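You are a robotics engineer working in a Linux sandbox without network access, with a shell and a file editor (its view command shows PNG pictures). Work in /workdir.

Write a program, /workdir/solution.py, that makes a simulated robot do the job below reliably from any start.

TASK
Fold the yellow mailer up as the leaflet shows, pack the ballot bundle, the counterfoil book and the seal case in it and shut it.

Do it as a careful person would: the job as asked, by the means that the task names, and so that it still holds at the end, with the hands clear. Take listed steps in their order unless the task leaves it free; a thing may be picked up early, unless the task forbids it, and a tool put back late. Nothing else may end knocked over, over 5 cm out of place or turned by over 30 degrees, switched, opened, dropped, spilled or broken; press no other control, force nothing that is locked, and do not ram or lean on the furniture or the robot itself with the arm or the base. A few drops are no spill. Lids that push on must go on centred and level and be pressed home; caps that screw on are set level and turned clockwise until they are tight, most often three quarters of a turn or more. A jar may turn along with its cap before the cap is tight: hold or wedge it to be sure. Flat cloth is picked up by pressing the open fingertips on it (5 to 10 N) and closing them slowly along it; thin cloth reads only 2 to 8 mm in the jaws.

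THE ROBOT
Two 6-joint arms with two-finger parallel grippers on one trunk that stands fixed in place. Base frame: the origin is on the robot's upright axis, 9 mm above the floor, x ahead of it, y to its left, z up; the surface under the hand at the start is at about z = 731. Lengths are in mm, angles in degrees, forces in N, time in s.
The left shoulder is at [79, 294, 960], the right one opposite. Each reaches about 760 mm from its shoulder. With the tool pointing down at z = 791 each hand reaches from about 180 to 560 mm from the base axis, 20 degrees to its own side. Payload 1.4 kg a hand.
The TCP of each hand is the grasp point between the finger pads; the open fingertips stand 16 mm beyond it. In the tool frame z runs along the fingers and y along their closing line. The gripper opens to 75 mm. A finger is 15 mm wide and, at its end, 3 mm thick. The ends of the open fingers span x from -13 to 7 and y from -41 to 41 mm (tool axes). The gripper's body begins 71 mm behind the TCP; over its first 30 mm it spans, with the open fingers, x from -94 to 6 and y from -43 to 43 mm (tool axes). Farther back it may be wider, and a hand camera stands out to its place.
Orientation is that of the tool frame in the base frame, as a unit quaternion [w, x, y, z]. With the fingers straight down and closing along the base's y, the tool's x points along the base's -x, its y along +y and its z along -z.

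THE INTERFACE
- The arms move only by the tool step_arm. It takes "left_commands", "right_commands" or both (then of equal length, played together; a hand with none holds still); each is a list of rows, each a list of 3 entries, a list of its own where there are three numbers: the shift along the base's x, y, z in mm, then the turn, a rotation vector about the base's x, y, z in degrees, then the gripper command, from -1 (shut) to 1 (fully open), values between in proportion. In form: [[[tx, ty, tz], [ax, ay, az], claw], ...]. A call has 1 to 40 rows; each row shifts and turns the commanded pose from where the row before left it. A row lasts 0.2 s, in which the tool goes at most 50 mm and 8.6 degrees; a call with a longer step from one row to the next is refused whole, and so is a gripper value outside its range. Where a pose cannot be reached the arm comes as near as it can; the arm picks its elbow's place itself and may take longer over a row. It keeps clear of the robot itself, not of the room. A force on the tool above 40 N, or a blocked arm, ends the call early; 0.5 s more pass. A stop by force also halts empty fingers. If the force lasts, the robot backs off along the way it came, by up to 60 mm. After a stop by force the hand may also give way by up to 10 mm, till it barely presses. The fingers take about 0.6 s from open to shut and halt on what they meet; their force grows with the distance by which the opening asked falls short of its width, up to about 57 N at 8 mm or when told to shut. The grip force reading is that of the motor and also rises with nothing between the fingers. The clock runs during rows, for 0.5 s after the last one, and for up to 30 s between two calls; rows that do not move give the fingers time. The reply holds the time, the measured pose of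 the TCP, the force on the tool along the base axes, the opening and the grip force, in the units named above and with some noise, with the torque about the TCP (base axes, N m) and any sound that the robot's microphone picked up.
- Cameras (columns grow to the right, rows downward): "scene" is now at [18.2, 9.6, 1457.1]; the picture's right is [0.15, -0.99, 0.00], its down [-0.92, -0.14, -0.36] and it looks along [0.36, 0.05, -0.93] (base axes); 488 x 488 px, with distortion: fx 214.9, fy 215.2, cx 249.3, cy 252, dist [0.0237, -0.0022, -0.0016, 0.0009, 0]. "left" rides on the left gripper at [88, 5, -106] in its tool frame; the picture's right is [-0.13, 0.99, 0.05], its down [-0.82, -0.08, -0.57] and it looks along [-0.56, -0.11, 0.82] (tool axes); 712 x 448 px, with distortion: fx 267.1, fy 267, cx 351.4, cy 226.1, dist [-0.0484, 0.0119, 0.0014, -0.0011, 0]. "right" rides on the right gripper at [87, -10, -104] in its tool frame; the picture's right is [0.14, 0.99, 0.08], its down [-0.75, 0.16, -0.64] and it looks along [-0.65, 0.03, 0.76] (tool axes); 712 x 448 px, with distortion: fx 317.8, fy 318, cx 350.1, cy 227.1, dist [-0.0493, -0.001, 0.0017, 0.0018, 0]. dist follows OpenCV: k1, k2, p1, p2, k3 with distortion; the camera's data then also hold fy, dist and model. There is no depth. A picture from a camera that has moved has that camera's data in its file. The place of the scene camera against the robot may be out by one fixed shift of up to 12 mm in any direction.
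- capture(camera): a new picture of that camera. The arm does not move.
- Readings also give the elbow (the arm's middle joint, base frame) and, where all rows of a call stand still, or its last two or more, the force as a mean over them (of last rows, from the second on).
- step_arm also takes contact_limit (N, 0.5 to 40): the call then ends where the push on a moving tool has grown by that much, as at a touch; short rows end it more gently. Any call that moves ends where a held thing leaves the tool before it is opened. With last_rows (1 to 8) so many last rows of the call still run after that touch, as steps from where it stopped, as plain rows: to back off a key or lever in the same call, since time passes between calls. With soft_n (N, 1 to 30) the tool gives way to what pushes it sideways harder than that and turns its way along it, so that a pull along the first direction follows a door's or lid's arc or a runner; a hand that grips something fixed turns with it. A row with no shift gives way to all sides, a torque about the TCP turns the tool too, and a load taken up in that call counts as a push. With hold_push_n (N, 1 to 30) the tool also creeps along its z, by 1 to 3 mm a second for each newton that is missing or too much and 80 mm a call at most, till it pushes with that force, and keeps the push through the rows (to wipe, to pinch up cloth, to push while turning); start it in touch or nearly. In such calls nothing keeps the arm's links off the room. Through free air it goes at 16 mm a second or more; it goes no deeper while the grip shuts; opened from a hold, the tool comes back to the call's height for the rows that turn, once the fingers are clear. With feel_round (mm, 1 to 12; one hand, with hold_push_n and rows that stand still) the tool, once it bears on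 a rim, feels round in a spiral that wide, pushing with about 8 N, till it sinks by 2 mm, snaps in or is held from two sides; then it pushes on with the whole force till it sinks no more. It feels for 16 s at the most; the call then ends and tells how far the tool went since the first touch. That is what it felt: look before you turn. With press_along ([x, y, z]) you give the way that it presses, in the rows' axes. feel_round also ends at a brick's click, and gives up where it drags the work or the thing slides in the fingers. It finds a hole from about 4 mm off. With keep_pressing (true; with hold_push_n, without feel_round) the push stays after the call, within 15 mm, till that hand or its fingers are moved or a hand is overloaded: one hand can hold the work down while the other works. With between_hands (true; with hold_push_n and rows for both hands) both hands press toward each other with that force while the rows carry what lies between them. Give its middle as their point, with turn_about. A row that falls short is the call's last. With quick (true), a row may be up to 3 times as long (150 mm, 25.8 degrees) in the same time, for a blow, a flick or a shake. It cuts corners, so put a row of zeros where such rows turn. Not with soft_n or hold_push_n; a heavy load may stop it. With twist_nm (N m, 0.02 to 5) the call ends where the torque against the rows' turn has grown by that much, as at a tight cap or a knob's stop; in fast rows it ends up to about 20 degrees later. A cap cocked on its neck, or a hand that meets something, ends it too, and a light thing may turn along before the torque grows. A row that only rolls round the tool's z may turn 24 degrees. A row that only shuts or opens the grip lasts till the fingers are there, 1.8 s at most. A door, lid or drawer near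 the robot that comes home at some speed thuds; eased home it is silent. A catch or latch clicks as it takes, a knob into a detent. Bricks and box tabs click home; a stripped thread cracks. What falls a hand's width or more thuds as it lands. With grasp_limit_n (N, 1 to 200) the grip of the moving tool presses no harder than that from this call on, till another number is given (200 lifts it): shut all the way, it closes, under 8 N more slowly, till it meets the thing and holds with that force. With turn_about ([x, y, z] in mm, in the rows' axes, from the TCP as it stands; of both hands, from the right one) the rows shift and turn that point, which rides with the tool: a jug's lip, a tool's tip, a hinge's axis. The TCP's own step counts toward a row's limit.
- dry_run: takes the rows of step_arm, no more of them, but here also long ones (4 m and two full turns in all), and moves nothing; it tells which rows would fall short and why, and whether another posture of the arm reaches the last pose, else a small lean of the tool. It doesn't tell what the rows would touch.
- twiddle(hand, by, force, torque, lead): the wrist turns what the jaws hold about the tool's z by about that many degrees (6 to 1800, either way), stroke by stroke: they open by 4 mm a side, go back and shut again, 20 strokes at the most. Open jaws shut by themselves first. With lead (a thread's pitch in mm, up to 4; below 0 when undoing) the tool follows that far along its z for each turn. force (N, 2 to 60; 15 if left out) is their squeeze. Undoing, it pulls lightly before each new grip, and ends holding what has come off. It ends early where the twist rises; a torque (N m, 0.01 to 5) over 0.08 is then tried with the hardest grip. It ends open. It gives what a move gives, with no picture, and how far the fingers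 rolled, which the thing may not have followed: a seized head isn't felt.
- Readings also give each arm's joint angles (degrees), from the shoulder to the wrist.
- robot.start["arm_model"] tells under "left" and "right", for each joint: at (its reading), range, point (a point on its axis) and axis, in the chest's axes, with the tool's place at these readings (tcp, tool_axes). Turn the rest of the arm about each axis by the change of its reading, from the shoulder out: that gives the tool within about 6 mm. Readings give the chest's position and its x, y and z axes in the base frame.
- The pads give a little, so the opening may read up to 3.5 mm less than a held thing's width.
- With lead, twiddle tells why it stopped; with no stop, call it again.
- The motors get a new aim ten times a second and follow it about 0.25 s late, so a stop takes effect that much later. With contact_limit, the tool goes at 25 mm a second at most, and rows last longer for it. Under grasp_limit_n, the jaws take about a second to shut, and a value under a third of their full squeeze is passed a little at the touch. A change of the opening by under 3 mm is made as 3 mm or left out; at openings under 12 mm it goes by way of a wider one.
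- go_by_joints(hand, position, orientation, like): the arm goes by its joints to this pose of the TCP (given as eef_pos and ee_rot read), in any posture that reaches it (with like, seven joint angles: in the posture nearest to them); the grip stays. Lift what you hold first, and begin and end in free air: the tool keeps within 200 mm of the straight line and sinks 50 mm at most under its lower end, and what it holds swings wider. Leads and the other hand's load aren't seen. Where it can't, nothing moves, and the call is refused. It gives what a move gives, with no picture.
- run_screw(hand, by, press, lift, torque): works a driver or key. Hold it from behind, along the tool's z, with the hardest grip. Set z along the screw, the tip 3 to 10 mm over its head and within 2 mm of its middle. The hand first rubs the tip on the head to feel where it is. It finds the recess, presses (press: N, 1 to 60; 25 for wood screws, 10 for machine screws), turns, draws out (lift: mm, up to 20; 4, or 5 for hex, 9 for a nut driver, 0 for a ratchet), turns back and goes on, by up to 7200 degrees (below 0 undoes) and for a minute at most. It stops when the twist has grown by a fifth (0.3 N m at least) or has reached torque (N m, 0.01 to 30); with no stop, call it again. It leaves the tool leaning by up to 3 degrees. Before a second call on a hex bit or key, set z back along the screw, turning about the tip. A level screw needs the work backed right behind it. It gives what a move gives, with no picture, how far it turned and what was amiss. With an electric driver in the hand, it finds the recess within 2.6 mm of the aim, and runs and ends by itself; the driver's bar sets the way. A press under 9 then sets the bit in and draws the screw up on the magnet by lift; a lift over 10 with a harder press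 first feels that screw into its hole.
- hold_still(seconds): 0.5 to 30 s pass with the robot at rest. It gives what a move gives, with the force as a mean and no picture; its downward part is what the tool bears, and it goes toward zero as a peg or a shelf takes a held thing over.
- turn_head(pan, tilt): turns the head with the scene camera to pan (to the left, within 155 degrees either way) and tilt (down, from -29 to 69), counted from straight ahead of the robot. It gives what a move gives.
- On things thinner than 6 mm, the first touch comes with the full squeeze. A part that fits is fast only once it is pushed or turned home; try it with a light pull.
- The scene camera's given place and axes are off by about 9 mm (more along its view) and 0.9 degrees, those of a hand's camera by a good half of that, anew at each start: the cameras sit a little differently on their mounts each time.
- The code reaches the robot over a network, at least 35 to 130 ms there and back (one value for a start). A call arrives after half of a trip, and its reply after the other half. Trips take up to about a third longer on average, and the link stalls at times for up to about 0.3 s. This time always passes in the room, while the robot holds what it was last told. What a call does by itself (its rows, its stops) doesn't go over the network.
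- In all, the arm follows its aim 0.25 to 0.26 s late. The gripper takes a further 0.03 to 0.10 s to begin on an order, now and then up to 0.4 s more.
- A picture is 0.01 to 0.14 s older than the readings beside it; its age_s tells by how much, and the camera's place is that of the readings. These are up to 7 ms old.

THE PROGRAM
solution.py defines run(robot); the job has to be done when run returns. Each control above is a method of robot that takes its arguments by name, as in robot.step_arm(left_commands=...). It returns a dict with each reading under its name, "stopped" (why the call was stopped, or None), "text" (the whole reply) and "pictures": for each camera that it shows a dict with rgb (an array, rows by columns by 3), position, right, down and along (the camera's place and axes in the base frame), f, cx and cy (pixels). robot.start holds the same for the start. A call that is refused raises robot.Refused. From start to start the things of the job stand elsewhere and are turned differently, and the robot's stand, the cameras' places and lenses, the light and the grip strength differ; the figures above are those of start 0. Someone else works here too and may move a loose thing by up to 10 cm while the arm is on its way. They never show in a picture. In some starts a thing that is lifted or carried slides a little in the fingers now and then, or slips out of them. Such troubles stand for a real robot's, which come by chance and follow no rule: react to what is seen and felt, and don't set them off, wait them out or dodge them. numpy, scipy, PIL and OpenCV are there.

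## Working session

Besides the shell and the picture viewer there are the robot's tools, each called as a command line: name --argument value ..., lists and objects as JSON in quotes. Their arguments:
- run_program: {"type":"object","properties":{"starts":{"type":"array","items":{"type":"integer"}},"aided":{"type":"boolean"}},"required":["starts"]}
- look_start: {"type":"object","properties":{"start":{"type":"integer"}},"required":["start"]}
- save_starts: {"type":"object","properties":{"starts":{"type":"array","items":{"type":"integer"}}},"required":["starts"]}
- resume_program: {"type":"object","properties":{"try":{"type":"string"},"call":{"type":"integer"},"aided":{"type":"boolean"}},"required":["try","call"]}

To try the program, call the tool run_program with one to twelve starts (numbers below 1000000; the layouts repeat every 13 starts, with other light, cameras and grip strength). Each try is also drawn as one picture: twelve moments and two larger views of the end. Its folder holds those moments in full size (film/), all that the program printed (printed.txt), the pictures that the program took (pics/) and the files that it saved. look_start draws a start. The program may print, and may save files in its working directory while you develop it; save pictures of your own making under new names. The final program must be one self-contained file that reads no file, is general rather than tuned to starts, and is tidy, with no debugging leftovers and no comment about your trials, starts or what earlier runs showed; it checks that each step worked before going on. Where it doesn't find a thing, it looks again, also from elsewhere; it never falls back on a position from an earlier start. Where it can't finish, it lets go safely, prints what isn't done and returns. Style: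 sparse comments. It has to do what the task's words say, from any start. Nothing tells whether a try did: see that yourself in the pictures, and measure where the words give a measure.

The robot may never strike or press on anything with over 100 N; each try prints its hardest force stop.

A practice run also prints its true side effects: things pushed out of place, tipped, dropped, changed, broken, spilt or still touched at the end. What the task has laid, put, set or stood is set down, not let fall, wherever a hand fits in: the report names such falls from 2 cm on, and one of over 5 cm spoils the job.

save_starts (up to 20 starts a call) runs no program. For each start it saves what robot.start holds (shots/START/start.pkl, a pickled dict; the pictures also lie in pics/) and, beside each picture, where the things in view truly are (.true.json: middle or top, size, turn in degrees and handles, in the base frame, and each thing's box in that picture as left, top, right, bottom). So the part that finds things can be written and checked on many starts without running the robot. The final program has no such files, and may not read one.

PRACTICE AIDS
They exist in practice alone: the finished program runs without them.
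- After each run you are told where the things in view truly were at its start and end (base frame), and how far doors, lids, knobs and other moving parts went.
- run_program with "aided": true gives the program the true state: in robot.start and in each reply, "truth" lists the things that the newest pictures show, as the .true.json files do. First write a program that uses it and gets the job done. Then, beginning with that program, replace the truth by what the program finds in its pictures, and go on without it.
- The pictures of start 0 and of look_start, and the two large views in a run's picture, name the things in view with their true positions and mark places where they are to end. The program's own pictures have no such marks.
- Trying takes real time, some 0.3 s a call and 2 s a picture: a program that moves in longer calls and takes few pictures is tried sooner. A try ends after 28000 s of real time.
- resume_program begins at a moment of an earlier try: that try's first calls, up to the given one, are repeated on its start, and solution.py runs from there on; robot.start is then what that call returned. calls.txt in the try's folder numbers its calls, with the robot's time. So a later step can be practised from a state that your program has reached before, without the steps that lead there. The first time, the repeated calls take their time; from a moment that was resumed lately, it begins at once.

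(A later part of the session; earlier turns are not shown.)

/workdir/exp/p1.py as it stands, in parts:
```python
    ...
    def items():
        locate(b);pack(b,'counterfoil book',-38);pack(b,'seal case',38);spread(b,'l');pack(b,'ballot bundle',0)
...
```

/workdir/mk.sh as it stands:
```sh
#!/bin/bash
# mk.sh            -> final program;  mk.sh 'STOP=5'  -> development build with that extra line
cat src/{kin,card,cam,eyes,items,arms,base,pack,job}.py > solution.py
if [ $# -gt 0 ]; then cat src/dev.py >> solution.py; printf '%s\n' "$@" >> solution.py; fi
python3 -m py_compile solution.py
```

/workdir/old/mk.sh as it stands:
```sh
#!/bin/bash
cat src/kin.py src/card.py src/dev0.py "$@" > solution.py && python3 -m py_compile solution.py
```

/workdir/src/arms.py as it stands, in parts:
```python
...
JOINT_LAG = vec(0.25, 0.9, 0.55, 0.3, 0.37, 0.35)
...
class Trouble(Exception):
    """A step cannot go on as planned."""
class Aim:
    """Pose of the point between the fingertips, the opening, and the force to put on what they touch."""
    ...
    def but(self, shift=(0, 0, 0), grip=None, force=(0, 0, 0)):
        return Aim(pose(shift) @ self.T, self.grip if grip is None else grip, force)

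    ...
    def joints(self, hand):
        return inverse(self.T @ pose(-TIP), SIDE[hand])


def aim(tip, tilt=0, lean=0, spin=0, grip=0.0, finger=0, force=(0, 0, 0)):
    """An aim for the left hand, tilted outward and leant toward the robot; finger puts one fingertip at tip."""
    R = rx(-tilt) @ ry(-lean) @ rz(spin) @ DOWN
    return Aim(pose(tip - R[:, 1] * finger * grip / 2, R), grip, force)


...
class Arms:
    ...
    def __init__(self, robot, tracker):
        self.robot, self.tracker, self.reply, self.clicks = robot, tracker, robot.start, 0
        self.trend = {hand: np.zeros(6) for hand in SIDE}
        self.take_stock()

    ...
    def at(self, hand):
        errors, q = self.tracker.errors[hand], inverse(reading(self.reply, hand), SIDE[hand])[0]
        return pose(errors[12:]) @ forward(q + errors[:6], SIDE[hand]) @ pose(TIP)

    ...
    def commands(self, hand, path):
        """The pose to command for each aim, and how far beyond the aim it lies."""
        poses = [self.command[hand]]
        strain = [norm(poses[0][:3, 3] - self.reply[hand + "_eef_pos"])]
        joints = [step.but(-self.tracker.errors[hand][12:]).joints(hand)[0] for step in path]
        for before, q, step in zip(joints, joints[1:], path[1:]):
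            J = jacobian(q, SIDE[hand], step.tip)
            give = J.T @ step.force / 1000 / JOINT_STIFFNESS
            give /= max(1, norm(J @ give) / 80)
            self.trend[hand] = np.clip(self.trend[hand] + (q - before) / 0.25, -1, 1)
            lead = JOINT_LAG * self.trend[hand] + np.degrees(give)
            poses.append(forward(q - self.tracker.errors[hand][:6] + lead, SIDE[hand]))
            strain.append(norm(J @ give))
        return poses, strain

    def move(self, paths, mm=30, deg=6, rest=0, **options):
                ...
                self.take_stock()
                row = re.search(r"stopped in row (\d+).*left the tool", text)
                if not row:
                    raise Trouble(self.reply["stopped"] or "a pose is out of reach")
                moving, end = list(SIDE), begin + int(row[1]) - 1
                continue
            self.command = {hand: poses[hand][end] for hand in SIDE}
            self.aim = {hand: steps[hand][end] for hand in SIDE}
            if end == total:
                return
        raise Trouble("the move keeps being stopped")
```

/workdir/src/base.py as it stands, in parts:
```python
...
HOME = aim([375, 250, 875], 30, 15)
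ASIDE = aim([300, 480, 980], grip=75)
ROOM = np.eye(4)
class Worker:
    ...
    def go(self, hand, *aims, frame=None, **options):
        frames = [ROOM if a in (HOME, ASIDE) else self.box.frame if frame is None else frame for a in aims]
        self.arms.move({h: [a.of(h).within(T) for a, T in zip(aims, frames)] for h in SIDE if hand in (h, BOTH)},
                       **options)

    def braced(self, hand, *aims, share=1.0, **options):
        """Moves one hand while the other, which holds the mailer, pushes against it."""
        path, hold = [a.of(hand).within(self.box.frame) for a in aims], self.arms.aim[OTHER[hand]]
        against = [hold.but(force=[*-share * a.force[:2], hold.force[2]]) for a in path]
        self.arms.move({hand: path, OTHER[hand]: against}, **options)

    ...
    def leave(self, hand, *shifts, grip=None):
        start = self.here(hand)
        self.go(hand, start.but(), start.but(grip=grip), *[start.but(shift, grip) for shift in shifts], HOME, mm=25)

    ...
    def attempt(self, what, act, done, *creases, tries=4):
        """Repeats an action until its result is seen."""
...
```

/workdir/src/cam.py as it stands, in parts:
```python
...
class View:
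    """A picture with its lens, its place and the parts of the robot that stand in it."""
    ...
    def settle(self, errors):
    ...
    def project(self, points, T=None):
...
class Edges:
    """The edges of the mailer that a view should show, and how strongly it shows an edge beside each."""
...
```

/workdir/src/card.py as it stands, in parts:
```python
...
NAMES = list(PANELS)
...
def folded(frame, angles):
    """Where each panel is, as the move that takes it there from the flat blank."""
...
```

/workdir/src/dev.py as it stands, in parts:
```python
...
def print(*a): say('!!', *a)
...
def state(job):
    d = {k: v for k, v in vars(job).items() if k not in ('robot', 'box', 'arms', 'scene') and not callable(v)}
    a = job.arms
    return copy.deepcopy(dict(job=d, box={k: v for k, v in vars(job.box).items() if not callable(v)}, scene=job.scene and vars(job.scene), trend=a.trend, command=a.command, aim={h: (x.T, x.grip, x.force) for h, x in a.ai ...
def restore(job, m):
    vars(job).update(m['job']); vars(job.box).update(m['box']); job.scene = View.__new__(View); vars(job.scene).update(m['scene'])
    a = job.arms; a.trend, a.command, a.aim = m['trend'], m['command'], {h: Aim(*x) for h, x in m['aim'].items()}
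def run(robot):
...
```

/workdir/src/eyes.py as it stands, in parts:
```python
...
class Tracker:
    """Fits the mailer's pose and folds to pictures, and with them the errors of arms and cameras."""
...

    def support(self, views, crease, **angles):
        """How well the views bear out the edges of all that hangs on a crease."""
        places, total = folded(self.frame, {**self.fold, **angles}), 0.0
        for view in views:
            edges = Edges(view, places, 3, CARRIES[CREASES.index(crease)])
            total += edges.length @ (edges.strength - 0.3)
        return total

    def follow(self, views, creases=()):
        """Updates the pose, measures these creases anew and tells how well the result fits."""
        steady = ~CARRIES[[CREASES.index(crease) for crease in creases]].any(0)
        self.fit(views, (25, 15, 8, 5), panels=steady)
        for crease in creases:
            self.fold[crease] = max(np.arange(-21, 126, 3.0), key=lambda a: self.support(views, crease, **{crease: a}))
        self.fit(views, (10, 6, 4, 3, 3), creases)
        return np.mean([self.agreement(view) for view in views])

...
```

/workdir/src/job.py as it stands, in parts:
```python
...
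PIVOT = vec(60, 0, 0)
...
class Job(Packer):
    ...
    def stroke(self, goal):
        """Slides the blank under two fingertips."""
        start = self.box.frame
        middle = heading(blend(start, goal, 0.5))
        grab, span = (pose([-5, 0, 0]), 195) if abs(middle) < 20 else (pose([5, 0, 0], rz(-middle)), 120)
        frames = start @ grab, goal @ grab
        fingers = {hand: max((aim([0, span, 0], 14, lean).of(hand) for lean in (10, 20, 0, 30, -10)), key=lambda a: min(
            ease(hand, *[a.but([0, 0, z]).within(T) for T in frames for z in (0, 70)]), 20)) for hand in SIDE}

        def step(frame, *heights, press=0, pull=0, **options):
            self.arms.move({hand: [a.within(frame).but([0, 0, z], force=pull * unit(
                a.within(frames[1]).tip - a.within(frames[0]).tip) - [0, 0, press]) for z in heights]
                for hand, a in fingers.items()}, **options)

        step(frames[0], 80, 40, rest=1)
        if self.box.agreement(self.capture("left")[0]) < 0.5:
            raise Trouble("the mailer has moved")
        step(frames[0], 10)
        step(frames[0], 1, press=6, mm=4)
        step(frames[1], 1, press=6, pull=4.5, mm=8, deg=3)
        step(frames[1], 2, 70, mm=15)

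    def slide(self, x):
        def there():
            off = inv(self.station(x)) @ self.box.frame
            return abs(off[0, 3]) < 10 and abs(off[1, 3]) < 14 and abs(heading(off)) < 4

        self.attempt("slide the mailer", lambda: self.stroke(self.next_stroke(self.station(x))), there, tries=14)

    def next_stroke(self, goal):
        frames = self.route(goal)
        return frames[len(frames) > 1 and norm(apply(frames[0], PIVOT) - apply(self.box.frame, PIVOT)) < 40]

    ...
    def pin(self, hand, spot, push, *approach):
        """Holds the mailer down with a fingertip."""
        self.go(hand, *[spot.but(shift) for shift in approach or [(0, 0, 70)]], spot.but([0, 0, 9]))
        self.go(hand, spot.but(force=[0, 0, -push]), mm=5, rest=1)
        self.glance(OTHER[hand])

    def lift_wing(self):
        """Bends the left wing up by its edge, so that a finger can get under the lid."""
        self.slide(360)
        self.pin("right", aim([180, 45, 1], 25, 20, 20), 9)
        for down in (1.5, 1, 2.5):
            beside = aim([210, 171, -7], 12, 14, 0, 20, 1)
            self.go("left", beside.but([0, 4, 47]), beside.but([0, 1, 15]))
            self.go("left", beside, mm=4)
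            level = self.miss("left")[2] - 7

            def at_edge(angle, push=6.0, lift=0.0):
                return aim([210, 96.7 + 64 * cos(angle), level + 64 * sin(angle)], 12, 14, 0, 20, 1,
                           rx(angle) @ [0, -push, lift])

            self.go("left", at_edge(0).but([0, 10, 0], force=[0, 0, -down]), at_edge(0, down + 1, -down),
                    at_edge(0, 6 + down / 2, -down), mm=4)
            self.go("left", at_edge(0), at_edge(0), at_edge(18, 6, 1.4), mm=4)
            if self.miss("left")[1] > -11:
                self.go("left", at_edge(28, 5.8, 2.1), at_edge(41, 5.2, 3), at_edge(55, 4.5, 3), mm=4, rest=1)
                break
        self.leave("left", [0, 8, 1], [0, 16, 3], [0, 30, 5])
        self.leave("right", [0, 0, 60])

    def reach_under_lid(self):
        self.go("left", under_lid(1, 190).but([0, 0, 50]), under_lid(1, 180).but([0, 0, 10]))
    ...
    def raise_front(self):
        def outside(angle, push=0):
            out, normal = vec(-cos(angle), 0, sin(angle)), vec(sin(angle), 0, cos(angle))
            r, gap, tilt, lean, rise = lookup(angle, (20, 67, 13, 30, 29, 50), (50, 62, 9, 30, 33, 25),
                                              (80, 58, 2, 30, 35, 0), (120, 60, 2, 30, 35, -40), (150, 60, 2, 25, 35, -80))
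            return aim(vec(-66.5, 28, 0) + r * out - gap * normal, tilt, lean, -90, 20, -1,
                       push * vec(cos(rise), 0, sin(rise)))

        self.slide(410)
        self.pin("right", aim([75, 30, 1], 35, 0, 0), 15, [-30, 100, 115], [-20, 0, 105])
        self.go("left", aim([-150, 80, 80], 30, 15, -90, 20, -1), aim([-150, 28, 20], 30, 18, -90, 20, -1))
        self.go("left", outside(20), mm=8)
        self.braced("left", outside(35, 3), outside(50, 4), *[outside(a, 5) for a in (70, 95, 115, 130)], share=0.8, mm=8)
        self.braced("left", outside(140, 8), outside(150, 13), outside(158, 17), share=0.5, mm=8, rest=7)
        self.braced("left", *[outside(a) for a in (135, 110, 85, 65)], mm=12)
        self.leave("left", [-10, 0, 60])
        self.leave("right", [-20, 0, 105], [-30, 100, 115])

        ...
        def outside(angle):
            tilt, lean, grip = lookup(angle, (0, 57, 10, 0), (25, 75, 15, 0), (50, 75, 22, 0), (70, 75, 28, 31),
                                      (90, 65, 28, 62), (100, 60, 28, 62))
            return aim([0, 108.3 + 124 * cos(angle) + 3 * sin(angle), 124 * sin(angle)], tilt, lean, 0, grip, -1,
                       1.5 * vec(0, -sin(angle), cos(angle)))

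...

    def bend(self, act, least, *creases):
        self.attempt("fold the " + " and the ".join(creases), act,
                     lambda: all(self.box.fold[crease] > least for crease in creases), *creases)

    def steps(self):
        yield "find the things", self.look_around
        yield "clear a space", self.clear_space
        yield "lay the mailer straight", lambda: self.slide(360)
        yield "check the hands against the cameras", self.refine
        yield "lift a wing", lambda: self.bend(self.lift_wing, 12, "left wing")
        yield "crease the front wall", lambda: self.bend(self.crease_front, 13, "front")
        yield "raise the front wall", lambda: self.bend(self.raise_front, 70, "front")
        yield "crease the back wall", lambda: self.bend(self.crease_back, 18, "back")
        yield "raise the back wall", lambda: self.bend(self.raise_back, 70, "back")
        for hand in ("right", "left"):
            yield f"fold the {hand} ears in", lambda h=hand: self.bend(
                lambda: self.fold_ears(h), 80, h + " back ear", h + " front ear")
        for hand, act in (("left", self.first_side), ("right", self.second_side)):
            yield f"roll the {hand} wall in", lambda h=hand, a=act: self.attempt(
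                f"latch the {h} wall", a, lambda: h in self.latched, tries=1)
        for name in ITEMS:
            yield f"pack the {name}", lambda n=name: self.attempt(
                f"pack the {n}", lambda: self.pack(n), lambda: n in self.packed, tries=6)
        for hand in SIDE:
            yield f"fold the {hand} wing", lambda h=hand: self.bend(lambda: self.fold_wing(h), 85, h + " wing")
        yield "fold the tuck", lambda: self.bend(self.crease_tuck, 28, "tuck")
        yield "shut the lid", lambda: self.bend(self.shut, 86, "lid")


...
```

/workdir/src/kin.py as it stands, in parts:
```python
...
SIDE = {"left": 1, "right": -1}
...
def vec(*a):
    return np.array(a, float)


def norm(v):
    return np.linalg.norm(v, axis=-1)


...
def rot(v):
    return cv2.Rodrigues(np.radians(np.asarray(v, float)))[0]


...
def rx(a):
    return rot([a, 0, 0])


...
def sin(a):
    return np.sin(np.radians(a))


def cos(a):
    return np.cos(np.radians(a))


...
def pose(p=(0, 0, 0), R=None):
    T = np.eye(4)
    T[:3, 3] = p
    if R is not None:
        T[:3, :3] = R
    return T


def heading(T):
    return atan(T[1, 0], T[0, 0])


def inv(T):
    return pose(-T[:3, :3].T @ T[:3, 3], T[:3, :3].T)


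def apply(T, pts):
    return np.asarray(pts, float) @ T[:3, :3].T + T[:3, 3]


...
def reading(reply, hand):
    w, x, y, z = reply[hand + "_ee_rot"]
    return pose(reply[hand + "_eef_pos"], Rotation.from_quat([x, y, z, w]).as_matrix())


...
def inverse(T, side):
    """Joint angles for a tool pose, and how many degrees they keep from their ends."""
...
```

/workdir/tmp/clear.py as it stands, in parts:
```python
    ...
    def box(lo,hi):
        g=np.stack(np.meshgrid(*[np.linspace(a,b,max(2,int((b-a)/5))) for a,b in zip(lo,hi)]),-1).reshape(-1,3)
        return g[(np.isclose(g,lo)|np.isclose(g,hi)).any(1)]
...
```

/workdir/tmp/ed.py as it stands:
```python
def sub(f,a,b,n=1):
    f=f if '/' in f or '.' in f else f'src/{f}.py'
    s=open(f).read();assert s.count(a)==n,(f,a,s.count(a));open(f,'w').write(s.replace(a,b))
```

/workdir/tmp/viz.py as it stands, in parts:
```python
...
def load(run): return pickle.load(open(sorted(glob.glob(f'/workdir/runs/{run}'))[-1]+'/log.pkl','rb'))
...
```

```bash
cd /workdir && for r in 044 045 055; do grep -B10 -A1 -m1 " 158" runs/${r}_start0/out.txt | cut -c1-175; echo; done
```

```text
31 == mark t=70 box[0 0 0] y0 t0 fw=21
-- 3
39  l[-125.5   29.9   15.1] e[-0.3 -0.5  0.2] F[-1  0  4] box[0 0 0] y0 t0 fw=16
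40  l[-95.8  26.9  56.2] e[ 9.1 -3.8  9.8] F[-3  0 -2] r[ 67.7 -17.4  -0.3] e[-7.3 -2.4 -1.3] F[ 0  0 13] box[1 0 3] y0 t2 bw=2 fw=50
41 70 l[-76.5  25.6  67.4] e[ 6.1 -5.3  8.3] F[-6  0  0] r[ 67.5 -16.9   0.2] e[-7.5 -1.9 -0.8] F[ 1  0 14] box[1 0 6] y0 t5 bw=6 fw=63 low=1 row=1
42 95 l[-55.7  26.5  63.1] e[-0.5 -4.4 -0.6] F[-5 -1  1] r[ 67.4 -16.9   0.1] e[-7.6 -1.9 -0.9] F[ 2  1 13] box[1 0 2] y0 t2 bw=2 fw=89 low=1 row=1
43 115 l[-41.7  27.5  55.5] e[-6.8 -3.3 -4.4] F[-7  1  6] r[ 68.  -17.2  -0.3] e[-7.  -2.2 -1.3] F[ 0  0 11] box[2 0 0] y0 t0 fw=106
44 130 l[-29.6  27.5  51. ] e[-8.4 -3.2 -1.3] F[-6  1  9] r[ 68.2 -17.4  -0.6] e[-6.8 -2.4 -1.6] F[ 1 -1 14] box[2 0 0] y0 t0 fw=120
45 140 l[-19.3  27.7  42.8] e[-5.7 -2.9 -2.4] F[-6  1 11] box[2 0 0] y0 t0 fw=135 lfe=-1 rfe=-1
48 150 l[-15.2  27.3  34.7] e[-7.9 -3.1 -2.2] F[-7  1 18] box[2 0 0] y0 t0 fw=145 lfe=-21 rfe=-21
49 158 l[-13.   27.1  30.3] e[-9.6 -3.4  0.7] F[-10   1  20] box[2 0 0] y0 t0 fw=150 lfe=-37 rfe=-37
50  l[-10.6  26.9  24.3] e[-7.1 -3.5 -5.2] F[-5  0 14] box[2 0 0] y0 t0 fw=159 lfe=-70 rfe=-70

69  l[216.9 113.3  -1.4] e[ 0.4  7.3 -4. ] F[ 2  2 -1] box[0 0 0] y0 t0 fw=90 llw=44 rfe=-36
70 30 l[196.3 110.5  67.7] e[-0.1  4.5 -7.3] F[ 4  1 -3] box[0 0 0] y0 t0 bw=24 fw=90 llw=32 lid=8 rfe=-36
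71 60 l[139.8 110.4 123.9] e[-1.7  4.4 -6. ] F[ 2  1 -4] box[0 0 0] y0 t0 bw=56 fw=90 llw=31 lid=8 rfe=-36
72 88 l[ 77.6 110.7 147. ] e[ 5.9  4.7 -3. ] F[ 6  3 -1] box[0 0 0] y0 t0 bw=82 fw=90 llw=40 lid=5 rfe=-36
74  l[205.9 108.3  48.3] e[-1.6  2.3 -3. ] F[-1  0  2] box[0 0 0] y0 t0 bw=32 llw=23 rfe=-36
77  r[   0.5 -192.2   -1.3] e[-9.5 -2.2 -2.3] F[-1 -3 21] box[0 0 0] y0 t0 bw=32 fw=90 llw=23 rfe=-36
79  l[-6.5 66.9 90.6] e[-2.2  1.9 -6.5] F[1 0 2] box[0 0 0] y0 t0 fw=90 lfe=-36 llw=23 lid=6 rfe=-36
80  l[21.  45.4 47.8] e[-9.7 -4.6  2. ] F[-2  0  7] box[0 0 0] y0 t0 bw=137 fw=90 lbe=-2 llw=23 lid=2 rbe=-2 rfe=-36
81 142 l[17.3 46.2 44.8] e[-5.9 -3.8  5.9] F[2 1 9] box[0 0 0] y0 t0 bw=140 fw=90 lbe=-6 llw=23 lid=2 rbe=-6 rfe=-36
83 152 l[11.5 46.6 39.1] e[-5.7 -3.4  8.3] F[ 4  0 14] box[0 0 0] y0 t0 bw=145 fw=90 lbe=-17 llw=23 lid=2 rbe=-17 rfe=-36
84 158 l[ 7.  45.5 34. ] e[-7.2 -4.5  8.5] F[ 2  0 20] box[0 0 0] y0 t0 bw=148 fw=90 lbe=-24 llw=23 lid=2 rbe=-24 rfe=-36
85  l[ 7.  45.5 34. ] e[-7.2 -4.5  8.5] F[ 2  0 20] box[0 0 0] y0 t0 bw=148 fw=90 lbe=-25 llw=23 lid=2 rbe=-25 rfe=-36

-- 11
155  l[ 21.3 105.4  42.4] e[-3.7  0.9 -2.6] F[-1  0  0] box[1 1 0] y-1 t0 bw=91 fw=88 lbe=90 lfe=90 liw=106 llw=19 low=90 lwt=73 rlw=1
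156  l[ 22.  105.7  16.4] e[-3.   1.2 -2.6] F[ 0 -1  2] box[2 2 0] y-2 t0 bw=91 fw=88 lbe=90 lfe=90 liw=106 llw=19 low=90 lwt=73 rlw=1
157 4 l[ 20.3 104.9  14.7] e[-4.7  0.4 -4.3] F[ 0 -1  4] box[2 2 0] y-2 t0 bw=91 fw=88 lbe=90 lfe=90 liw=100 llw=19 low=90 lwt=79 rlw=1
  >> 158  ['heard: click, click']
159 8 l[ 19.3 104.4  13.5] e[-5.7 -0.1 -5.5] F[ 1  0 11] box[2 2 0] y-2 t0 bw=91 fw=88 lbe=90 lfe=90 liw=99 llw=19 low=90 lwt=80 rlw=1
```

```bash
cd /workdir && cat > tmp/v1.py <<'E'
import pickle,sys,numpy as np
exec(open('src/kin.py').read())
np.set_printoptions(precision=2,suppress=True,linewidth=200)
for run in sys.argv[1:]:
    L=pickle.load(open(f'runs/{run}/log.pkl','rb'))
    for h,s in SIDE.items():
        C=reading(L[0]['reply'],h);tr=np.zeros(6);q0=inverse(C,s)[0];X=[];Y=[];Q=[]
        for e in L:
            if e['call']!='step_arm': continue
            rows=e['kw'].get(h+'_commands')
            for r in rows or []:
                C=pose(C[:3,3]+r[0],rot(r[1])@C[:3,:3]);q=inverse(C,s)[0];tr=np.clip(tr+(q-q0)/np.array([.5,1.15,.8,.55,.6,.6]),-1,1);q0=q
            if e['reply']['stopped']: C=reading(e['reply'],h);q0=inverse(C,s)[0];continue
            if rows and 'aim' in e and not e['aim'][h][2].any() and e['aim'][h][0][2,3]>e['B'][2,3]+8 and e['fn'] not in('raise_front',):
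                X.append(tr.copy());Y.append(inverse(reading(e['reply'],h),s)[0]-q0);Q.append(q0)
        X,Y,Q=map(np.array,(X,Y,Q))
        co=np.array([np.linalg.lstsq(np.c_[X[:,j],np.ones(len(X))],Y[:,j],rcond=None)[0] for j in range(6)])
        R=Y-X*co[:,0]-co[:,1]
        print(run,h,len(X),'lag',-co[:,0],'sag',co[:,1],'rms',R.std(0))
E
python3 tmp/v1.py 071_start4 071_start10 071_start12 070_start5
```

```text
071_start4 left 72 lag [0.25 0.66 0.48 0.42 0.5  0.31] sag [-0.09 -0.16  0.63 -0.27  0.1   0.02] rms [0.16 0.31 0.47 0.35 0.21 0.24]
071_start4 right 57 lag [0.12 0.76 0.51 0.39 0.42 0.33] sag [ 0.02 -0.23  0.45 -0.19  0.18  0.05] rms [0.15 0.26 0.38 0.24 0.18 0.23]
071_start10 left 21 lag [0.26 0.61 0.74 0.48 0.46 0.26] sag [-0.14 -0.23  0.55  0.02  0.04 -0.2 ] rms [0.13 0.29 0.35 0.36 0.17 0.18]
071_start10 right 7 lag [0.29 0.47 0.57 0.55 0.51 0.34] sag [-0.04 -0.13  0.37 -0.07 -0.05 -0.04] rms [0.16 0.08 0.35 0.39 0.14 0.21]
071_start12 left 21 lag [0.21 0.65 0.52 0.49 0.22 0.32] sag [ 0.03 -0.04  0.33  0.05  0.12 -0.02] rms [0.11 0.21 0.18 0.24 0.18 0.17]
071_start12 right 7 lag [0.26 0.75 0.74 0.49 0.39 0.33] sag [0.12 0.17 0.08 0.06 0.15 0.06] rms [0.06 0.12 0.13 0.13 0.23 0.17]
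070_start5 left 48 lag [0.26 0.72 0.6  0.55 0.36 0.21] sag [ 0.18 -0.03  0.2  -0.05  0.14  0.17] rms [0.15 0.28 0.38 0.38 0.16 0.24]
070_start5 right 26 lag [0.2  0.6  0.49 0.35 0.43 0.27] sag [ 0.01 -0.08  0.07  0.07  0.08 -0.02] rms [0.11 0.24 0.21 0.29 0.24 0.2 ]
```

```bash
cd /workdir && python3 - <<'E'
exec(open('tmp/ed.py').read())
sub('job','return frames[len(frames) > 1 and norm(apply(frames[0], PIVOT) - apply(self.box.frame, PIVOT)) < 40]',
 'step = inv(self.box.frame) @ frames[0]\n        return frames[1 if len(frames) > 1 and norm(apply(step, PIVOT) - PIVOT) < 40 and abs(heading(step)) < 5 else 0]')
sub('job','''        step(frames[1], 2, 70, mm=15)
''','''        step(frames[1], 2, 70, mm=15)
        self.box.frame = goal
''')
s=open('src/job.py').read()
a=s.index('        self.slide(360)\n        self.pin("right", aim([180');b=s.index('        self.leave("left", [0, 8, 1]')
s=s[:a]+'''        def at_edge(angle, push=6.0, lift=0.0):
            return aim([210, 96.7 + 64 * cos(angle), level + 64 * sin(angle)], 12, 14, 0, 20, 1,
                       rx(angle) @ [0, -push, lift])

        self.slide(360)
        self.pin("right", aim([180, 45, 1], 25, 20, 20), 9)
        beside = aim([210, 171, -7], 12, 14, 0, 20, 1)
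        self.go("left", beside.but([0, 4, 47]), beside.but([0, 1, 15]))
        self.go("left", beside, mm=4)
        level = self.miss("left")[2] - 7
        self.go("left", at_edge(0).but([0, 10, 0], force=[0, 0, -1.5]), at_edge(0, 2.5, -1.5), at_edge(0, 6.7, -1.5), mm=4)
        self.go("left", at_edge(0), at_edge(14, 6, 1.4), at_edge(28, 6, 2.1), at_edge(41, 5.5, 3), at_edge(55, 5, 3),
                mm=6, rest=1)
'''+s[b:]
open('src/job.py','w').write(s)
sub('job','''            return aim(vec(-66.5, 28, 0) + r * out - gap * normal, tilt, lean, -90, 20, -1,''','''            return aim(vec(-66.5, 28, 0) + r * out - gap * normal, tilt, lean, -90, 36 if angle < 100 else 20, -1,''')
sub('job','''        self.go("left", aim([-150, 80, 80], 30, 15, -90, 20, -1), aim([-150, 28, 20], 30, 18, -90, 20, -1))
        self.go("left", outside(20), mm=8)
        self.braced("left", outside(35, 3), outside(50, 4), *[outside(a, 5) for a in (70, 95, 115, 130)], share=0.8, mm=8)
''','''        start = self.box.fold["front"]
        before = aim([-81 - 73 * cos(start), 28, 65 * sin(start)], 30, 18, -90, 36, -1)
        self.go("left", before.but([0, 50, 60]), before)
        self.go("left", outside(start), mm=8)
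        self.braced("left", *[outside(a, min(a / 12, 5)) for a in (35, 50, 70, 95, 115, 130) if a > start], share=0.8, mm=8)
''')
sub('arms','''        self.trend = {hand: np.zeros(6) for hand in SIDE}
''','''        self.trend, self.sag = ({hand: np.zeros(6) for hand in SIDE} for _ in range(2))
''')
sub('arms','lead = JOINT_LAG * self.trend[hand] + np.degrees(give)','lead = JOINT_LAG * self.trend[hand] - self.sag[hand] + np.degrees(give)')
sub('arms','''            if end == total:
                return
        raise Trouble("the move keeps being stopped")
''','''            if end == total:
                return self.learn_sag(paths)
        raise Trouble("the move keeps being stopped")

    def learn_sag(self, paths):
        for hand, path in paths.items():
            miss = Aim(self.at(hand)).joints(hand)[0] - path[-1].joints(hand)[0]
            if not any(step.force.any() for step in path) and abs(miss).max() < 2:
                self.sag[hand] += 0.1 * miss
''')
sub('eyes','''        for crease in creases:
            self.fold[crease] = max(np.arange(-21, 126, 3.0), key=lambda a: self.support(views, crease, **{crease: a}))
''','''        for crease in (name for name, fixed in zip(NAMES, steady) if not fixed):
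            angle = max(np.arange(-45, 126, 3.0), key=lambda a: self.support(views, crease, a))
            if crease in creases or self.support(views, crease, angle) > max(self.support(views, crease, self.fold[crease]), 0) + 8:
                self.fold[crease] = angle
''')
sub('eyes','def support(self, views, crease, **angles):','def support(self, views, crease, angle):')
sub('eyes','{**self.fold, **angles}','{**self.fold, crease: angle}')
sub('dev','trend=a.trend,','trend=a.trend, sag=a.sag,')
sub('dev',"a = job.arms; a.trend,","a = job.arms; a.sag = m['sag']; a.trend,")
E
./mk.sh && python3 fake.py 'check(0,["raise_front","lift_wing"]);check(70,["raise_front"])'
cat > tmp/v2.py <<'E'
# replay follow() on logged surveys: python3 tmp/v2.py run [call ...]
import pickle,sys,time,copy,numpy as np
exec(''.join(open(f'src/{n}.py').read() for n in 'kin card cam eyes items'.split()))
TN={'front':'front wall','back':'back wall','lid':'lid','tuck':'tuck flap'}
for _h in SIDE: TN.update({f'{_h} {a}':f'{_h} {b}' for a,b in(('front ear','front ear'),('back ear','back ear'),('outer','outer wall'),('top','wall top'),('inner','inner wall'),('wing','lid wing'))})
def short(n): return n if n in('lid','tuck') else ''.join(w[0] for w in n.split())
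def surveys(run,calls=None):
    L=pickle.load(open(f'runs/{run}/log.pkl','rb'))
    for i,e in enumerate(L):
        if 'follow' in e and (not calls or e['n'] in calls):
            f=e['follow'][0];t=Tracker(740);t.frame,t.fold,t.errors=copy.deepcopy((f['frame'],f['fold'],f['errors']))
            V=[View(x['kw']['camera'],x['reply']['pictures'][x['kw']['camera']],x['last']) for x in L[i+1-f['nv']:i+1]]
            for v in V: v.settle(t.errors)
            yield e['n'],t,V,f
def draw(t,V,name='tmp/a.png',k=1):
    ims=[]
    for v in V:
        im=cv2.resize(np.clip(v.rgb,0,255).astype(np.uint8),None,fx=k,fy=k);E=Edges(v,folded(t.frame,t.fold),3)
        for p,s,fr in zip(v.project(E.point),E.strength,E.free): cv2.circle(im,tuple(np.round((p+.5)*k-.5).astype(int).tolist()),1,((0,255,0) if fr else (0,160,255)) if s>.3 else ((255,0,0) if fr else (255,0,255)),-1)
        ims.append(np.pad(im,((0,int(488*k)-im.shape[0]),(0,0),(0,0))))
    im=np.hstack(ims)
    if name: cv2.imwrite(name,im[...,::-1])
    return im
if __name__=='__main__':
    for n,t,V,f in surveys(sys.argv[1],[int(a) for a in sys.argv[2:]]):
        if f['creases'] or sys.argv[2:]:
            t0=time.time();q=t.follow(V,f['creases'])
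            print(n,f'{q:.2f} {time.time()-t0:.1f}s',*[f"{short(k)}={t.fold[k]:.0f}/{f['truth'][m]['now']:.0f}" for k,m in TN.items() if m in f['truth'] and (k in f['creases'] or abs(t.fold[k]-f['truth'][m]['now'])>4)])
            if sys.argv[2:]: draw(t,V)
E
python3 tmp/v2.py 071_start4; python3 tmp/v2.py 071_start4 269
```

```text
70 raise_front/raise_front:12 {'l plate': 24}
70 raise_front/raise_front:13 {'l plate': 23}
70 raise_front/raise_front:14 {'l plate': 24}
99 0.97 0.3s lw=-0/0
116 0.98 0.3s lw=9/9
133 0.97 0.3s lw=30/31
147 0.98 0.6s f=20/10
180 0.98 0.7s f=34/34
213 0.96 0.7s f=84/86
251 0.95 1.6s b=30/30 lfe=-0/-16 rfe=-1/-16
269 0.96 1.7s f=87/80 b=85/84 lfe=-0/-16 rfe=-1/-16
269 0.96 1.7s f=87/80 b=85/84 lfe=-0/-16 rfe=-1/-16
```

View /workdir/tmp/a.png

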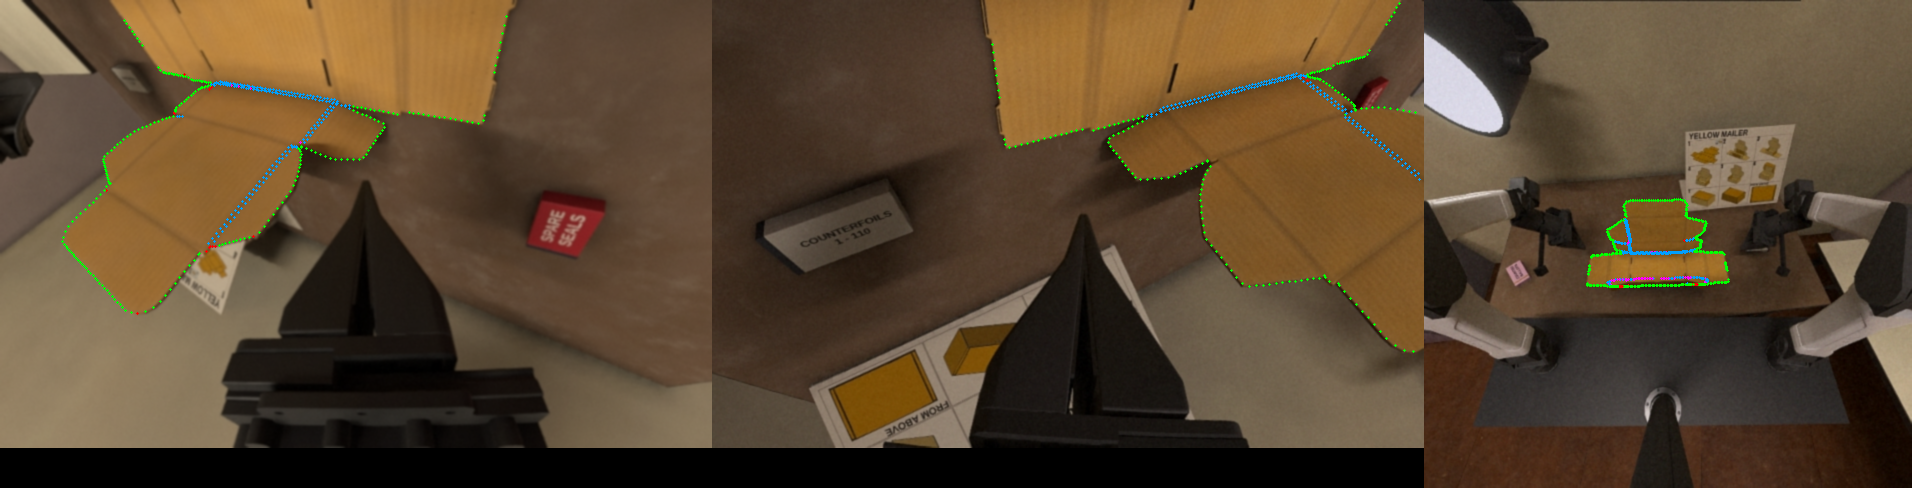

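```bash
cd /workdir && python3 - <<'E'
exec(open('tmp/ed.py').read())
sub('base','''        frames = [ROOM if a in (HOME, ASIDE) else self.box.frame if frame is None else frame for a in aims]
''','''        abreast = pose([np.clip(self.box.frame[0, 3] - 425, -60, 0), 0, 0])
        frames = [abreast if a in (HOME, ASIDE) else self.box.frame if frame is None else frame for a in aims]
''')
sub('job','''    def bend(self, act, least, *creases):
        self.attempt("fold the " + " and the ".join(creases), act,
                     lambda: all(self.box.fold[crease] > least for crease in creases), *creases)''','''    def bend(self, act, least, *creases, tries=4):
        self.attempt("fold the " + " and the ".join(creases), act,
                     lambda: all(self.box.fold[crease] > least for crease in creases), *creases, tries=tries)''')
sub('job','self.bend(self.lift_wing, 12, "left wing")','self.bend(self.lift_wing, 8, "left wing", tries=10)')
E
./mk.sh && python3 fake.py 'check(0)'; ./mk.sh 'STOP=13'
cat > o.sh <<'E'
#!/bin/bash
# o.sh run [from-step [to-step]] : condensed log
awk -v a=${2:-0} -v b=${3:-99} '/^-- /{s=$2} s>=a && s<=b || /^(FAILED|END|DONE)/' runs/$1/out.txt | grep -v "^  [0-9]* \(${SKIP:-leave\|survey\|calibrate\|pick\|put\|park\|locate\|stroke\|look_around\|pin}\)" | cut -c1-${W:-170}
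E
cat > v.sh <<'E'
#!/bin/bash
# v.sh run-prefix : only results
for d in runs/$1*; do echo "## $d"; grep "^!!\|^FAILED\|^END\|^DONE\|>>\| see .*=\|Error" $d/out.txt | cut -c1-${W:-150}; done
E
chmod +x o.sh v.sh
```

```text
0 fold_earsr/fold_ears:12 {'hands': 24}
0 fold_earsl/fold_ears:12 {'hands': 24}
```

run_program --starts '[0,10,12]' --aided true

```text
start 0: the program ran to its end; ended at 468 s after 260 calls; force stops 0; side effects: none; picture: runs/072_start0/film.png
truly, at the start (base frame, mm): yellow mailer middle [376.0, -17.0, 733.0], turned -98.0 degrees; ballot bundle middle [529.0, 334.0, 739.0], turned 98.0 degrees; yellow mailer inside top [380.0, -18.0, 734.0], turned -98.0 degrees; counterfoil book middle [549.0, -268.0, 739.0], turned 46.0 degrees; seal case middle [283.0, 393.0, 739.0], turned 85.0 degrees; yellow mailer left inner wall middle [406.0, 205.0, 733.0], turned to 0.0 degrees (shut 90.0, open 0.0); yellow mailer left wall top middle [401.0, 166.0, 733.0], turned to 0.0 degrees (shut 90.0, open 0.0); yellow mailer left front ear middle [294.0, 130.0, 733.0], turned to -0.0 degrees (shut 90.0, open 0.0); yellow mailer left outer wall middle [396.0, 126.0, 733.0], turned to 0.0 degrees (shut 90.0, open 0.0); yellow mailer left back ear middle [495.0, 103.0, 733.0], turned to 0.0 degrees (shut 90.0, open 0.0); yellow mailer front wall middle [275.0, -4.0, 733.0], turned to 0.0 degrees (shut 90.0, open 0.0); yellow mailer right inner wall middle [347.0, -240.0, 733.0], turned to 0.0 degrees (shut 90.0, open 0.0); yellow mailer right wall top middle [352.0, -201.0, 733.0], turned to 0.0 degrees (shut 90.0, open 0.0); yellow mailer back wall middle [479.0, -31.0, 733.0], turned to 0.0 degrees (shut 90.0, open 0.0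); yellow mailer left lid wing middle [596.0, 79.0, 733.0], turned to 0.0 degrees (shut 90.0, open 0.0); yellow mailer right outer wall middle [357.0, -161.0, 733.0], turned to -0.0 degrees (shut 90.0, open 0.0)
truly, at the end (base frame, mm): yellow mailer middle [409.0, 2.0, 733.0], turned -91.0 degrees; ballot bundle middle [536.0, 366.0, 739.0], turned -172.0 degrees; yellow mailer inside top [413.0, 2.0, 734.0], turned -91.0 degrees; counterfoil book middle [549.0, -268.0, 739.0], turned 46.0 degrees; seal case middle [283.0, 393.0, 739.0], turned 85.0 degrees; yellow mailer right inner wall middle [405.0, -222.0, 733.0], turned to 0.1 degrees (shut 90.0, open 0.0); yellow mailer left inner wall middle [414.0, 226.0, 733.0], turned to 0.0 degrees (shut 90.0, open 0.0); yellow mailer left front ear middle [324.0, 134.0, 766.0], turned to -34.3 degrees (shut 90.0, open 0.0); yellow mailer right wall top middle [405.0, -183.0, 733.0], turned to -0.1 degrees (shut 90.0, open 0.0); yellow mailer right front ear middle [319.0, -126.0, 766.0], turned to -34.8 degrees (shut 90.0, open 0.0); yellow mailer left wall top middle [413.0, 187.0, 733.0], turned to -0.0 degrees (shut 90.0, open 0.0); yellow mailer right outer wall middle [406.0, -143.0, 733.0], turned to 0.0 degrees (shut 90.0, open 0.0); yellow mailer left outer wall middle [412.0, 147.0, 733.0], turned to 0.0 degrees (shut 90.0, open 0.0); yellow mailer left lid wing middle [510.0, 122.0, 868.0], turned to 23.3 degrees (shut 90.0, open 0.0); yellow mailer right lid wing middle [515.0, -125.0, 865.0], turned to 0.3 degrees (shut 90.0, open 0.0); yellow mailer right back ear middle [456.0, -106.0, 776.0], turned to 84.8 degrees (shut 90.0, open 0.0)
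truly, parts that move: yellow mailer left inner wall turns from 90 (shut) to 0 (open) degrees: 0 at the start, 0 to 0.1 on the way, 0 at the end; yellow mailer left wall top turns from 90 (shut) to 0 (open) degrees: 0 at the start, -0.1 to 0 on the way, -0 at the end; yellow mailer left front ear turns from 90 (shut) to 0 (open) degrees: -0 at the start, -71.9 to 0.3 on the way, -34.3 at the end; yellow mailer left outer wall turns from 90 (shut) to 0 (open) degrees: 0 at the start, 0 to 2.2 on the way, 0 at the end; yellow mailer left back ear turns from 90 (shut) to 0 (open) degrees: 0 at the start, -30.7 to 0.1 on the way, -14.3 at the end; yellow mailer front wall turns from 90 (shut) to 0 (open) degrees: 0 at the start, 0 to 159.7 on the way, 82.9 at the end; yellow mailer right inner wall turns from 90 (shut) to 0 (open) degrees: 0 at the start, 0 to 0.3 on the way, 0.1 at the end; yellow mailer right wall top turns from 90 (shut) to 0 (open) degrees: 0 at the start, -0.3 to 0 on the way, -0.1 at the end

start 10: the program ran to its end; ended at 748 s after 417 calls; force stops 0; side effects: none; picture: runs/072_start10/film.png
truly, at the start (base frame, mm): yellow mailer middle [423.0, 74.0, 742.0], turned 138.0 degrees; ballot bundle middle [580.0, 318.0, 749.0], turned 157.0 degrees; yellow mailer inside top [420.0, 71.0, 744.0], turned 138.0 degrees; counterfoil book middle [425.0, -389.0, 749.0], turned -175.0 degrees; seal case middle [436.0, 374.0, 749.0], turned 131.0 degrees; yellow mailer lid middle [285.0, -77.0, 742.0], turned to -0.0 degrees (shut 90.0, open 0.0); yellow mailer right lid wing middle [193.0, 6.0, 742.0], turned to 0.0 degrees (shut 90.0, open 0.0); yellow mailer back wall middle [353.0, -2.0, 742.0], turned to -0.0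 degrees (shut 90.0, open 0.0); yellow mailer right back ear middle [254.0, 90.0, 742.0], turned to 0.0 degrees (shut 90.0, open 0.0); yellow mailer tuck flap middle [220.0, -150.0, 742.0], turned to -0.0 degrees (shut 90.0, open 0.0); yellow mailer left lid wing middle [377.0, -161.0, 742.0], turned to 0.0 degrees (shut 90.0, open 0.0); yellow mailer left back ear middle [455.0, -92.0, 742.0], turned to 0.0 degrees (shut 90.0, open 0.0); yellow mailer right outer wall middle [315.0, 172.0, 742.0], turned to -0.0 degrees (shut 90.0, open 0.0); yellow mailer right wall top middle [286.0, 198.0, 742.0], turned to 0.0 degrees (shut 90.0, open 0.0); yellow mailer right inner wall middle [256.0, 225.0, 742.0], turned to 0.0 degrees (shut 90.0, open 0.0); yellow mailer left outer wall middle [530.0, -23.0, 742.0], turned to -0.0 degrees (shut 90.0, open 0.0)
truly, at the end (base frame, mm): yellow mailer middle [392.0, -19.0, 742.0], turned -92.0 degrees; ballot bundle middle [617.0, 362.0, 749.0], turned -172.0 degrees; yellow mailer inside top [396.0, -19.0, 744.0], turned -92.0 degrees; counterfoil book middle [425.0, -389.0, 749.0], turned -175.0 degrees; seal case middle [502.0, 402.0, 749.0], turned -167.0 degrees; yellow mailer right inner wall middle [385.0, -243.0, 742.0], turned to 0.1 degrees (shut 90.0, open 0.0); yellow mailer right wall top middle [386.0, -204.0, 742.0], turned to -0.0 degrees (shut 90.0, open 0.0); yellow mailer left inner wall middle [398.0, 205.0, 743.0], turned to 0.6 degrees (shut 90.0, open 0.0); yellow mailer right front ear middle [348.0, -124.0, 781.0], turned to 87.9 degrees (shut 90.0, open 0.0); yellow mailer right outer wall middle [387.0, -164.0, 742.0], turned to 0.0 degrees (shut 90.0, open 0.0); yellow mailer left wall top middle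 [397.0, 166.0, 742.0], turned to 0.5 degrees (shut 90.0, open 0.0); yellow mailer right lid wing middle [487.0, -146.0, 877.0], turned to -0.0 degrees (shut 90.0, open 0.0); yellow mailer right back ear middle [434.0, -129.0, 784.0], turned to 83.0 degrees (shut 90.0, open 0.0); yellow mailer left front ear middle [354.0, 88.0, 781.0], turned to 87.6 degrees (shut 90.0, open 0.0); yellow mailer left outer wall middle [396.0, 126.0, 742.0], turned to 0.0 degrees (shut 90.0, open 0.0); yellow mailer left lid wing middle [483.0, 101.0, 880.0], turned to 23.9 degrees (shut 90.0, open 0.0)
truly, parts that move: yellow mailer lid turns from 90 (shut) to 0 (open) degrees: -0 at the start, -1.2 to 6.3 on the way, 0.6 at the end; yellow mailer right lid wing turns from 90 (shut) to 0 (open) degrees: 0 at the start, 0 to 0.1 on the way, -0 at the end; yellow mailer back wall turns from 90 (shut) to 0 (open) degrees: -0 at the start, -0.9 to 149.8 on the way, 76.3 at the end; yellow mailer right back ear turns from 90 (shut) to 0 (open) degrees: 0 at the start, -30.9 to 156.4 on the way, 83 at the end; yellow mailer tuck flap turns from 90 (shut) to 0 (open) degrees: -0 at the start, -0.3 to -0 on the way, -0.2 at the end; yellow mailer left lid wing turns from 90 (shut) to 0 (open) degrees: 0 at the start, 0 to 51.3 on the way, 23.9 at the end; yellow mailer left back ear turns from 90 (shut) to 0 (open) degrees: 0 at the start, -30.9 to 150.2 on the way, 84 at the end; yellow mailer right outer wall turns from 90 (shut) to 0 (open) degrees: -0 at the start, -2 to 2.1 on the way, 0 at the end

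start 12: the program ran to its end; ended at 639 s after 367 calls; force stops 0; side effects: none; picture: runs/072_start12/film.png
truly, at the start (base frame, mm): yellow mailer middle [477.0, 59.0, 751.0], turned -179.0 degrees; ballot bundle middle [525.0, -356.0, 757.0], turned -140.0 degrees; yellow mailer inside top [477.0, 55.0, 752.0], turned -179.0 degrees; counterfoil book middle [527.0, 286.0, 757.0], turned 53.0 degrees; seal case middle [451.0, 454.0, 757.0], turned -140.0 degrees; yellow mailer right back ear middle [343.0, -44.0, 751.0], turned to 0.0 degrees (shut 90.0, open 0.0); yellow mailer right inner wall middle [253.0, 57.0, 751.0], turned to 0.0 degrees (shut 90.0, open 0.0); yellow mailer right wall top middle [292.0, 57.0, 751.0], turned to 0.0 degrees (shut 90.0, open 0.0); yellow mailer right outer wall middle [332.0, 58.0, 751.0], turned to -0.0 degrees (shut 90.0, open 0.0); yellow mailer right lid wing middle [355.0, -147.0, 751.0], turned to 0.0 degrees (shut 90.0, open 0.0); yellow mailer back wall middle [478.0, -44.0, 751.0], turned to -0.0 degrees (shut 90.0, open 0.0); yellow mailer right front ear middle [341.0, 160.0, 751.0], turned to -0.0 degrees (shut 90.0, open 0.0); yellow mailer lid middle [479.0, -145.0, 751.0], turned to 0.0 degrees (shut 90.0, open 0.0); yellow mailer tuck flap middle [481.0, -243.0, 751.0], turned to -0.0 degrees (shut 90.0, open 0.0); yellow mailer front wall middle [476.0, 162.0, 751.0], turned to 0.0 degrees (shut 90.0, open 0.0); yellow mailer left back ear middle [613.0, -41.0, 751.0], turned to 0.0 degrees (shut 90.0, open 0.0)
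truly, at the end (base frame, mm): yellow mailer middle [388.0, -15.0, 751.0], turned -92.0 degrees; ballot bundle middle [525.0, -356.0, 757.0], turned -140.0 degrees; yellow mailer inside top [392.0, -15.0, 752.0], turned -92.0 degrees; counterfoil book middle [563.0, 389.0, 757.0], turned 9.0 degrees; seal case middle [479.0, 449.0, 757.0], turned -160.0 degrees; yellow mailer right inner wall middle [380.0, -239.0, 751.0], turned to 0.1 degrees (shut 90.0, open 0.0); yellow mailer right wall top middle [381.0, -200.0, 751.0], turned to 0.0 degrees (shut 90.0, open 0.0); yellow mailer left inner wall middle [396.0, 209.0, 752.0], turned to 0.8 degrees (shut 90.0, open 0.0); yellow mailer right front ear middle [345.0, -119.0, 788.0], turned to 89.7 degrees (shut 90.0, open 0.0); yellow mailer right outer wall middle [383.0, -160.0, 751.0], turned to 0.3 degrees (shut 90.0, open 0.0); yellow mailer left wall top middle [395.0, 170.0, 751.0], turned to 0.7 degrees (shut 90.0, open 0.0); yellow mailer right back ear middle [431.0, -125.0, 793.0], turned to 82.7 degrees (shut 90.0, open 0.0); yellow mailer right lid wing middle [485.0, -143.0, 885.0], turned to 0.9 degrees (shut 90.0, open 0.0); yellow mailer left front ear middle [353.0, 92.0, 788.0], turned to 89.4 degrees (shut 90.0, open 0.0); yellow mailer left outer wall middle [393.0, 130.0, 751.0], turned to 0.0 degrees (shut 90.0, open 0.0); yellow mailer left lid wing middle [482.0, 103.0, 888.0], turned to 27.7 degrees (shut 90.0, open 0.0)
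truly, parts that move: yellow mailer right back ear turns from 90 (shut) to 0 (open) degrees: 0 at the start, -28.7 to 148.9 on the way, 82.7 at the end; yellow mailer right inner wall turns from 90 (shut) to 0 (open) degrees: 0 at the start, 0 to 0.3 on the way, 0.1 at the end; yellow mailer right wall top turns from 90 (shut) to 0 (open) degrees: 0 at the start, -0.3 to 0 on the way, 0 at the end; yellow mailer right outer wall turns from 90 (shut) to 0 (open) degrees: -0 at the start, -0 to 1.7 on the way, 0.3 at the end; yellow mailer right lid wing turns from 90 (shut) to 0 (open) degrees: 0 at the start, 0 to 0.9 on the way, 0.9 at the end; yellow mailer back wall turns from 90 (shut) to 0 (open) degrees: -0 at the start, -0.8 to 149.2 on the way, 74.8 at the end; yellow mailer right front ear turns from 90 (shut) to 0 (open) degrees: -0 at the start, -71.6 to 167.8 on the way, 89.7 at the end; yellow mailer lid turns from 90 (shut) to 0 (open) degrees: 0 at the start, -0.4 to 6.6 on the way, 0.7 at the end
```

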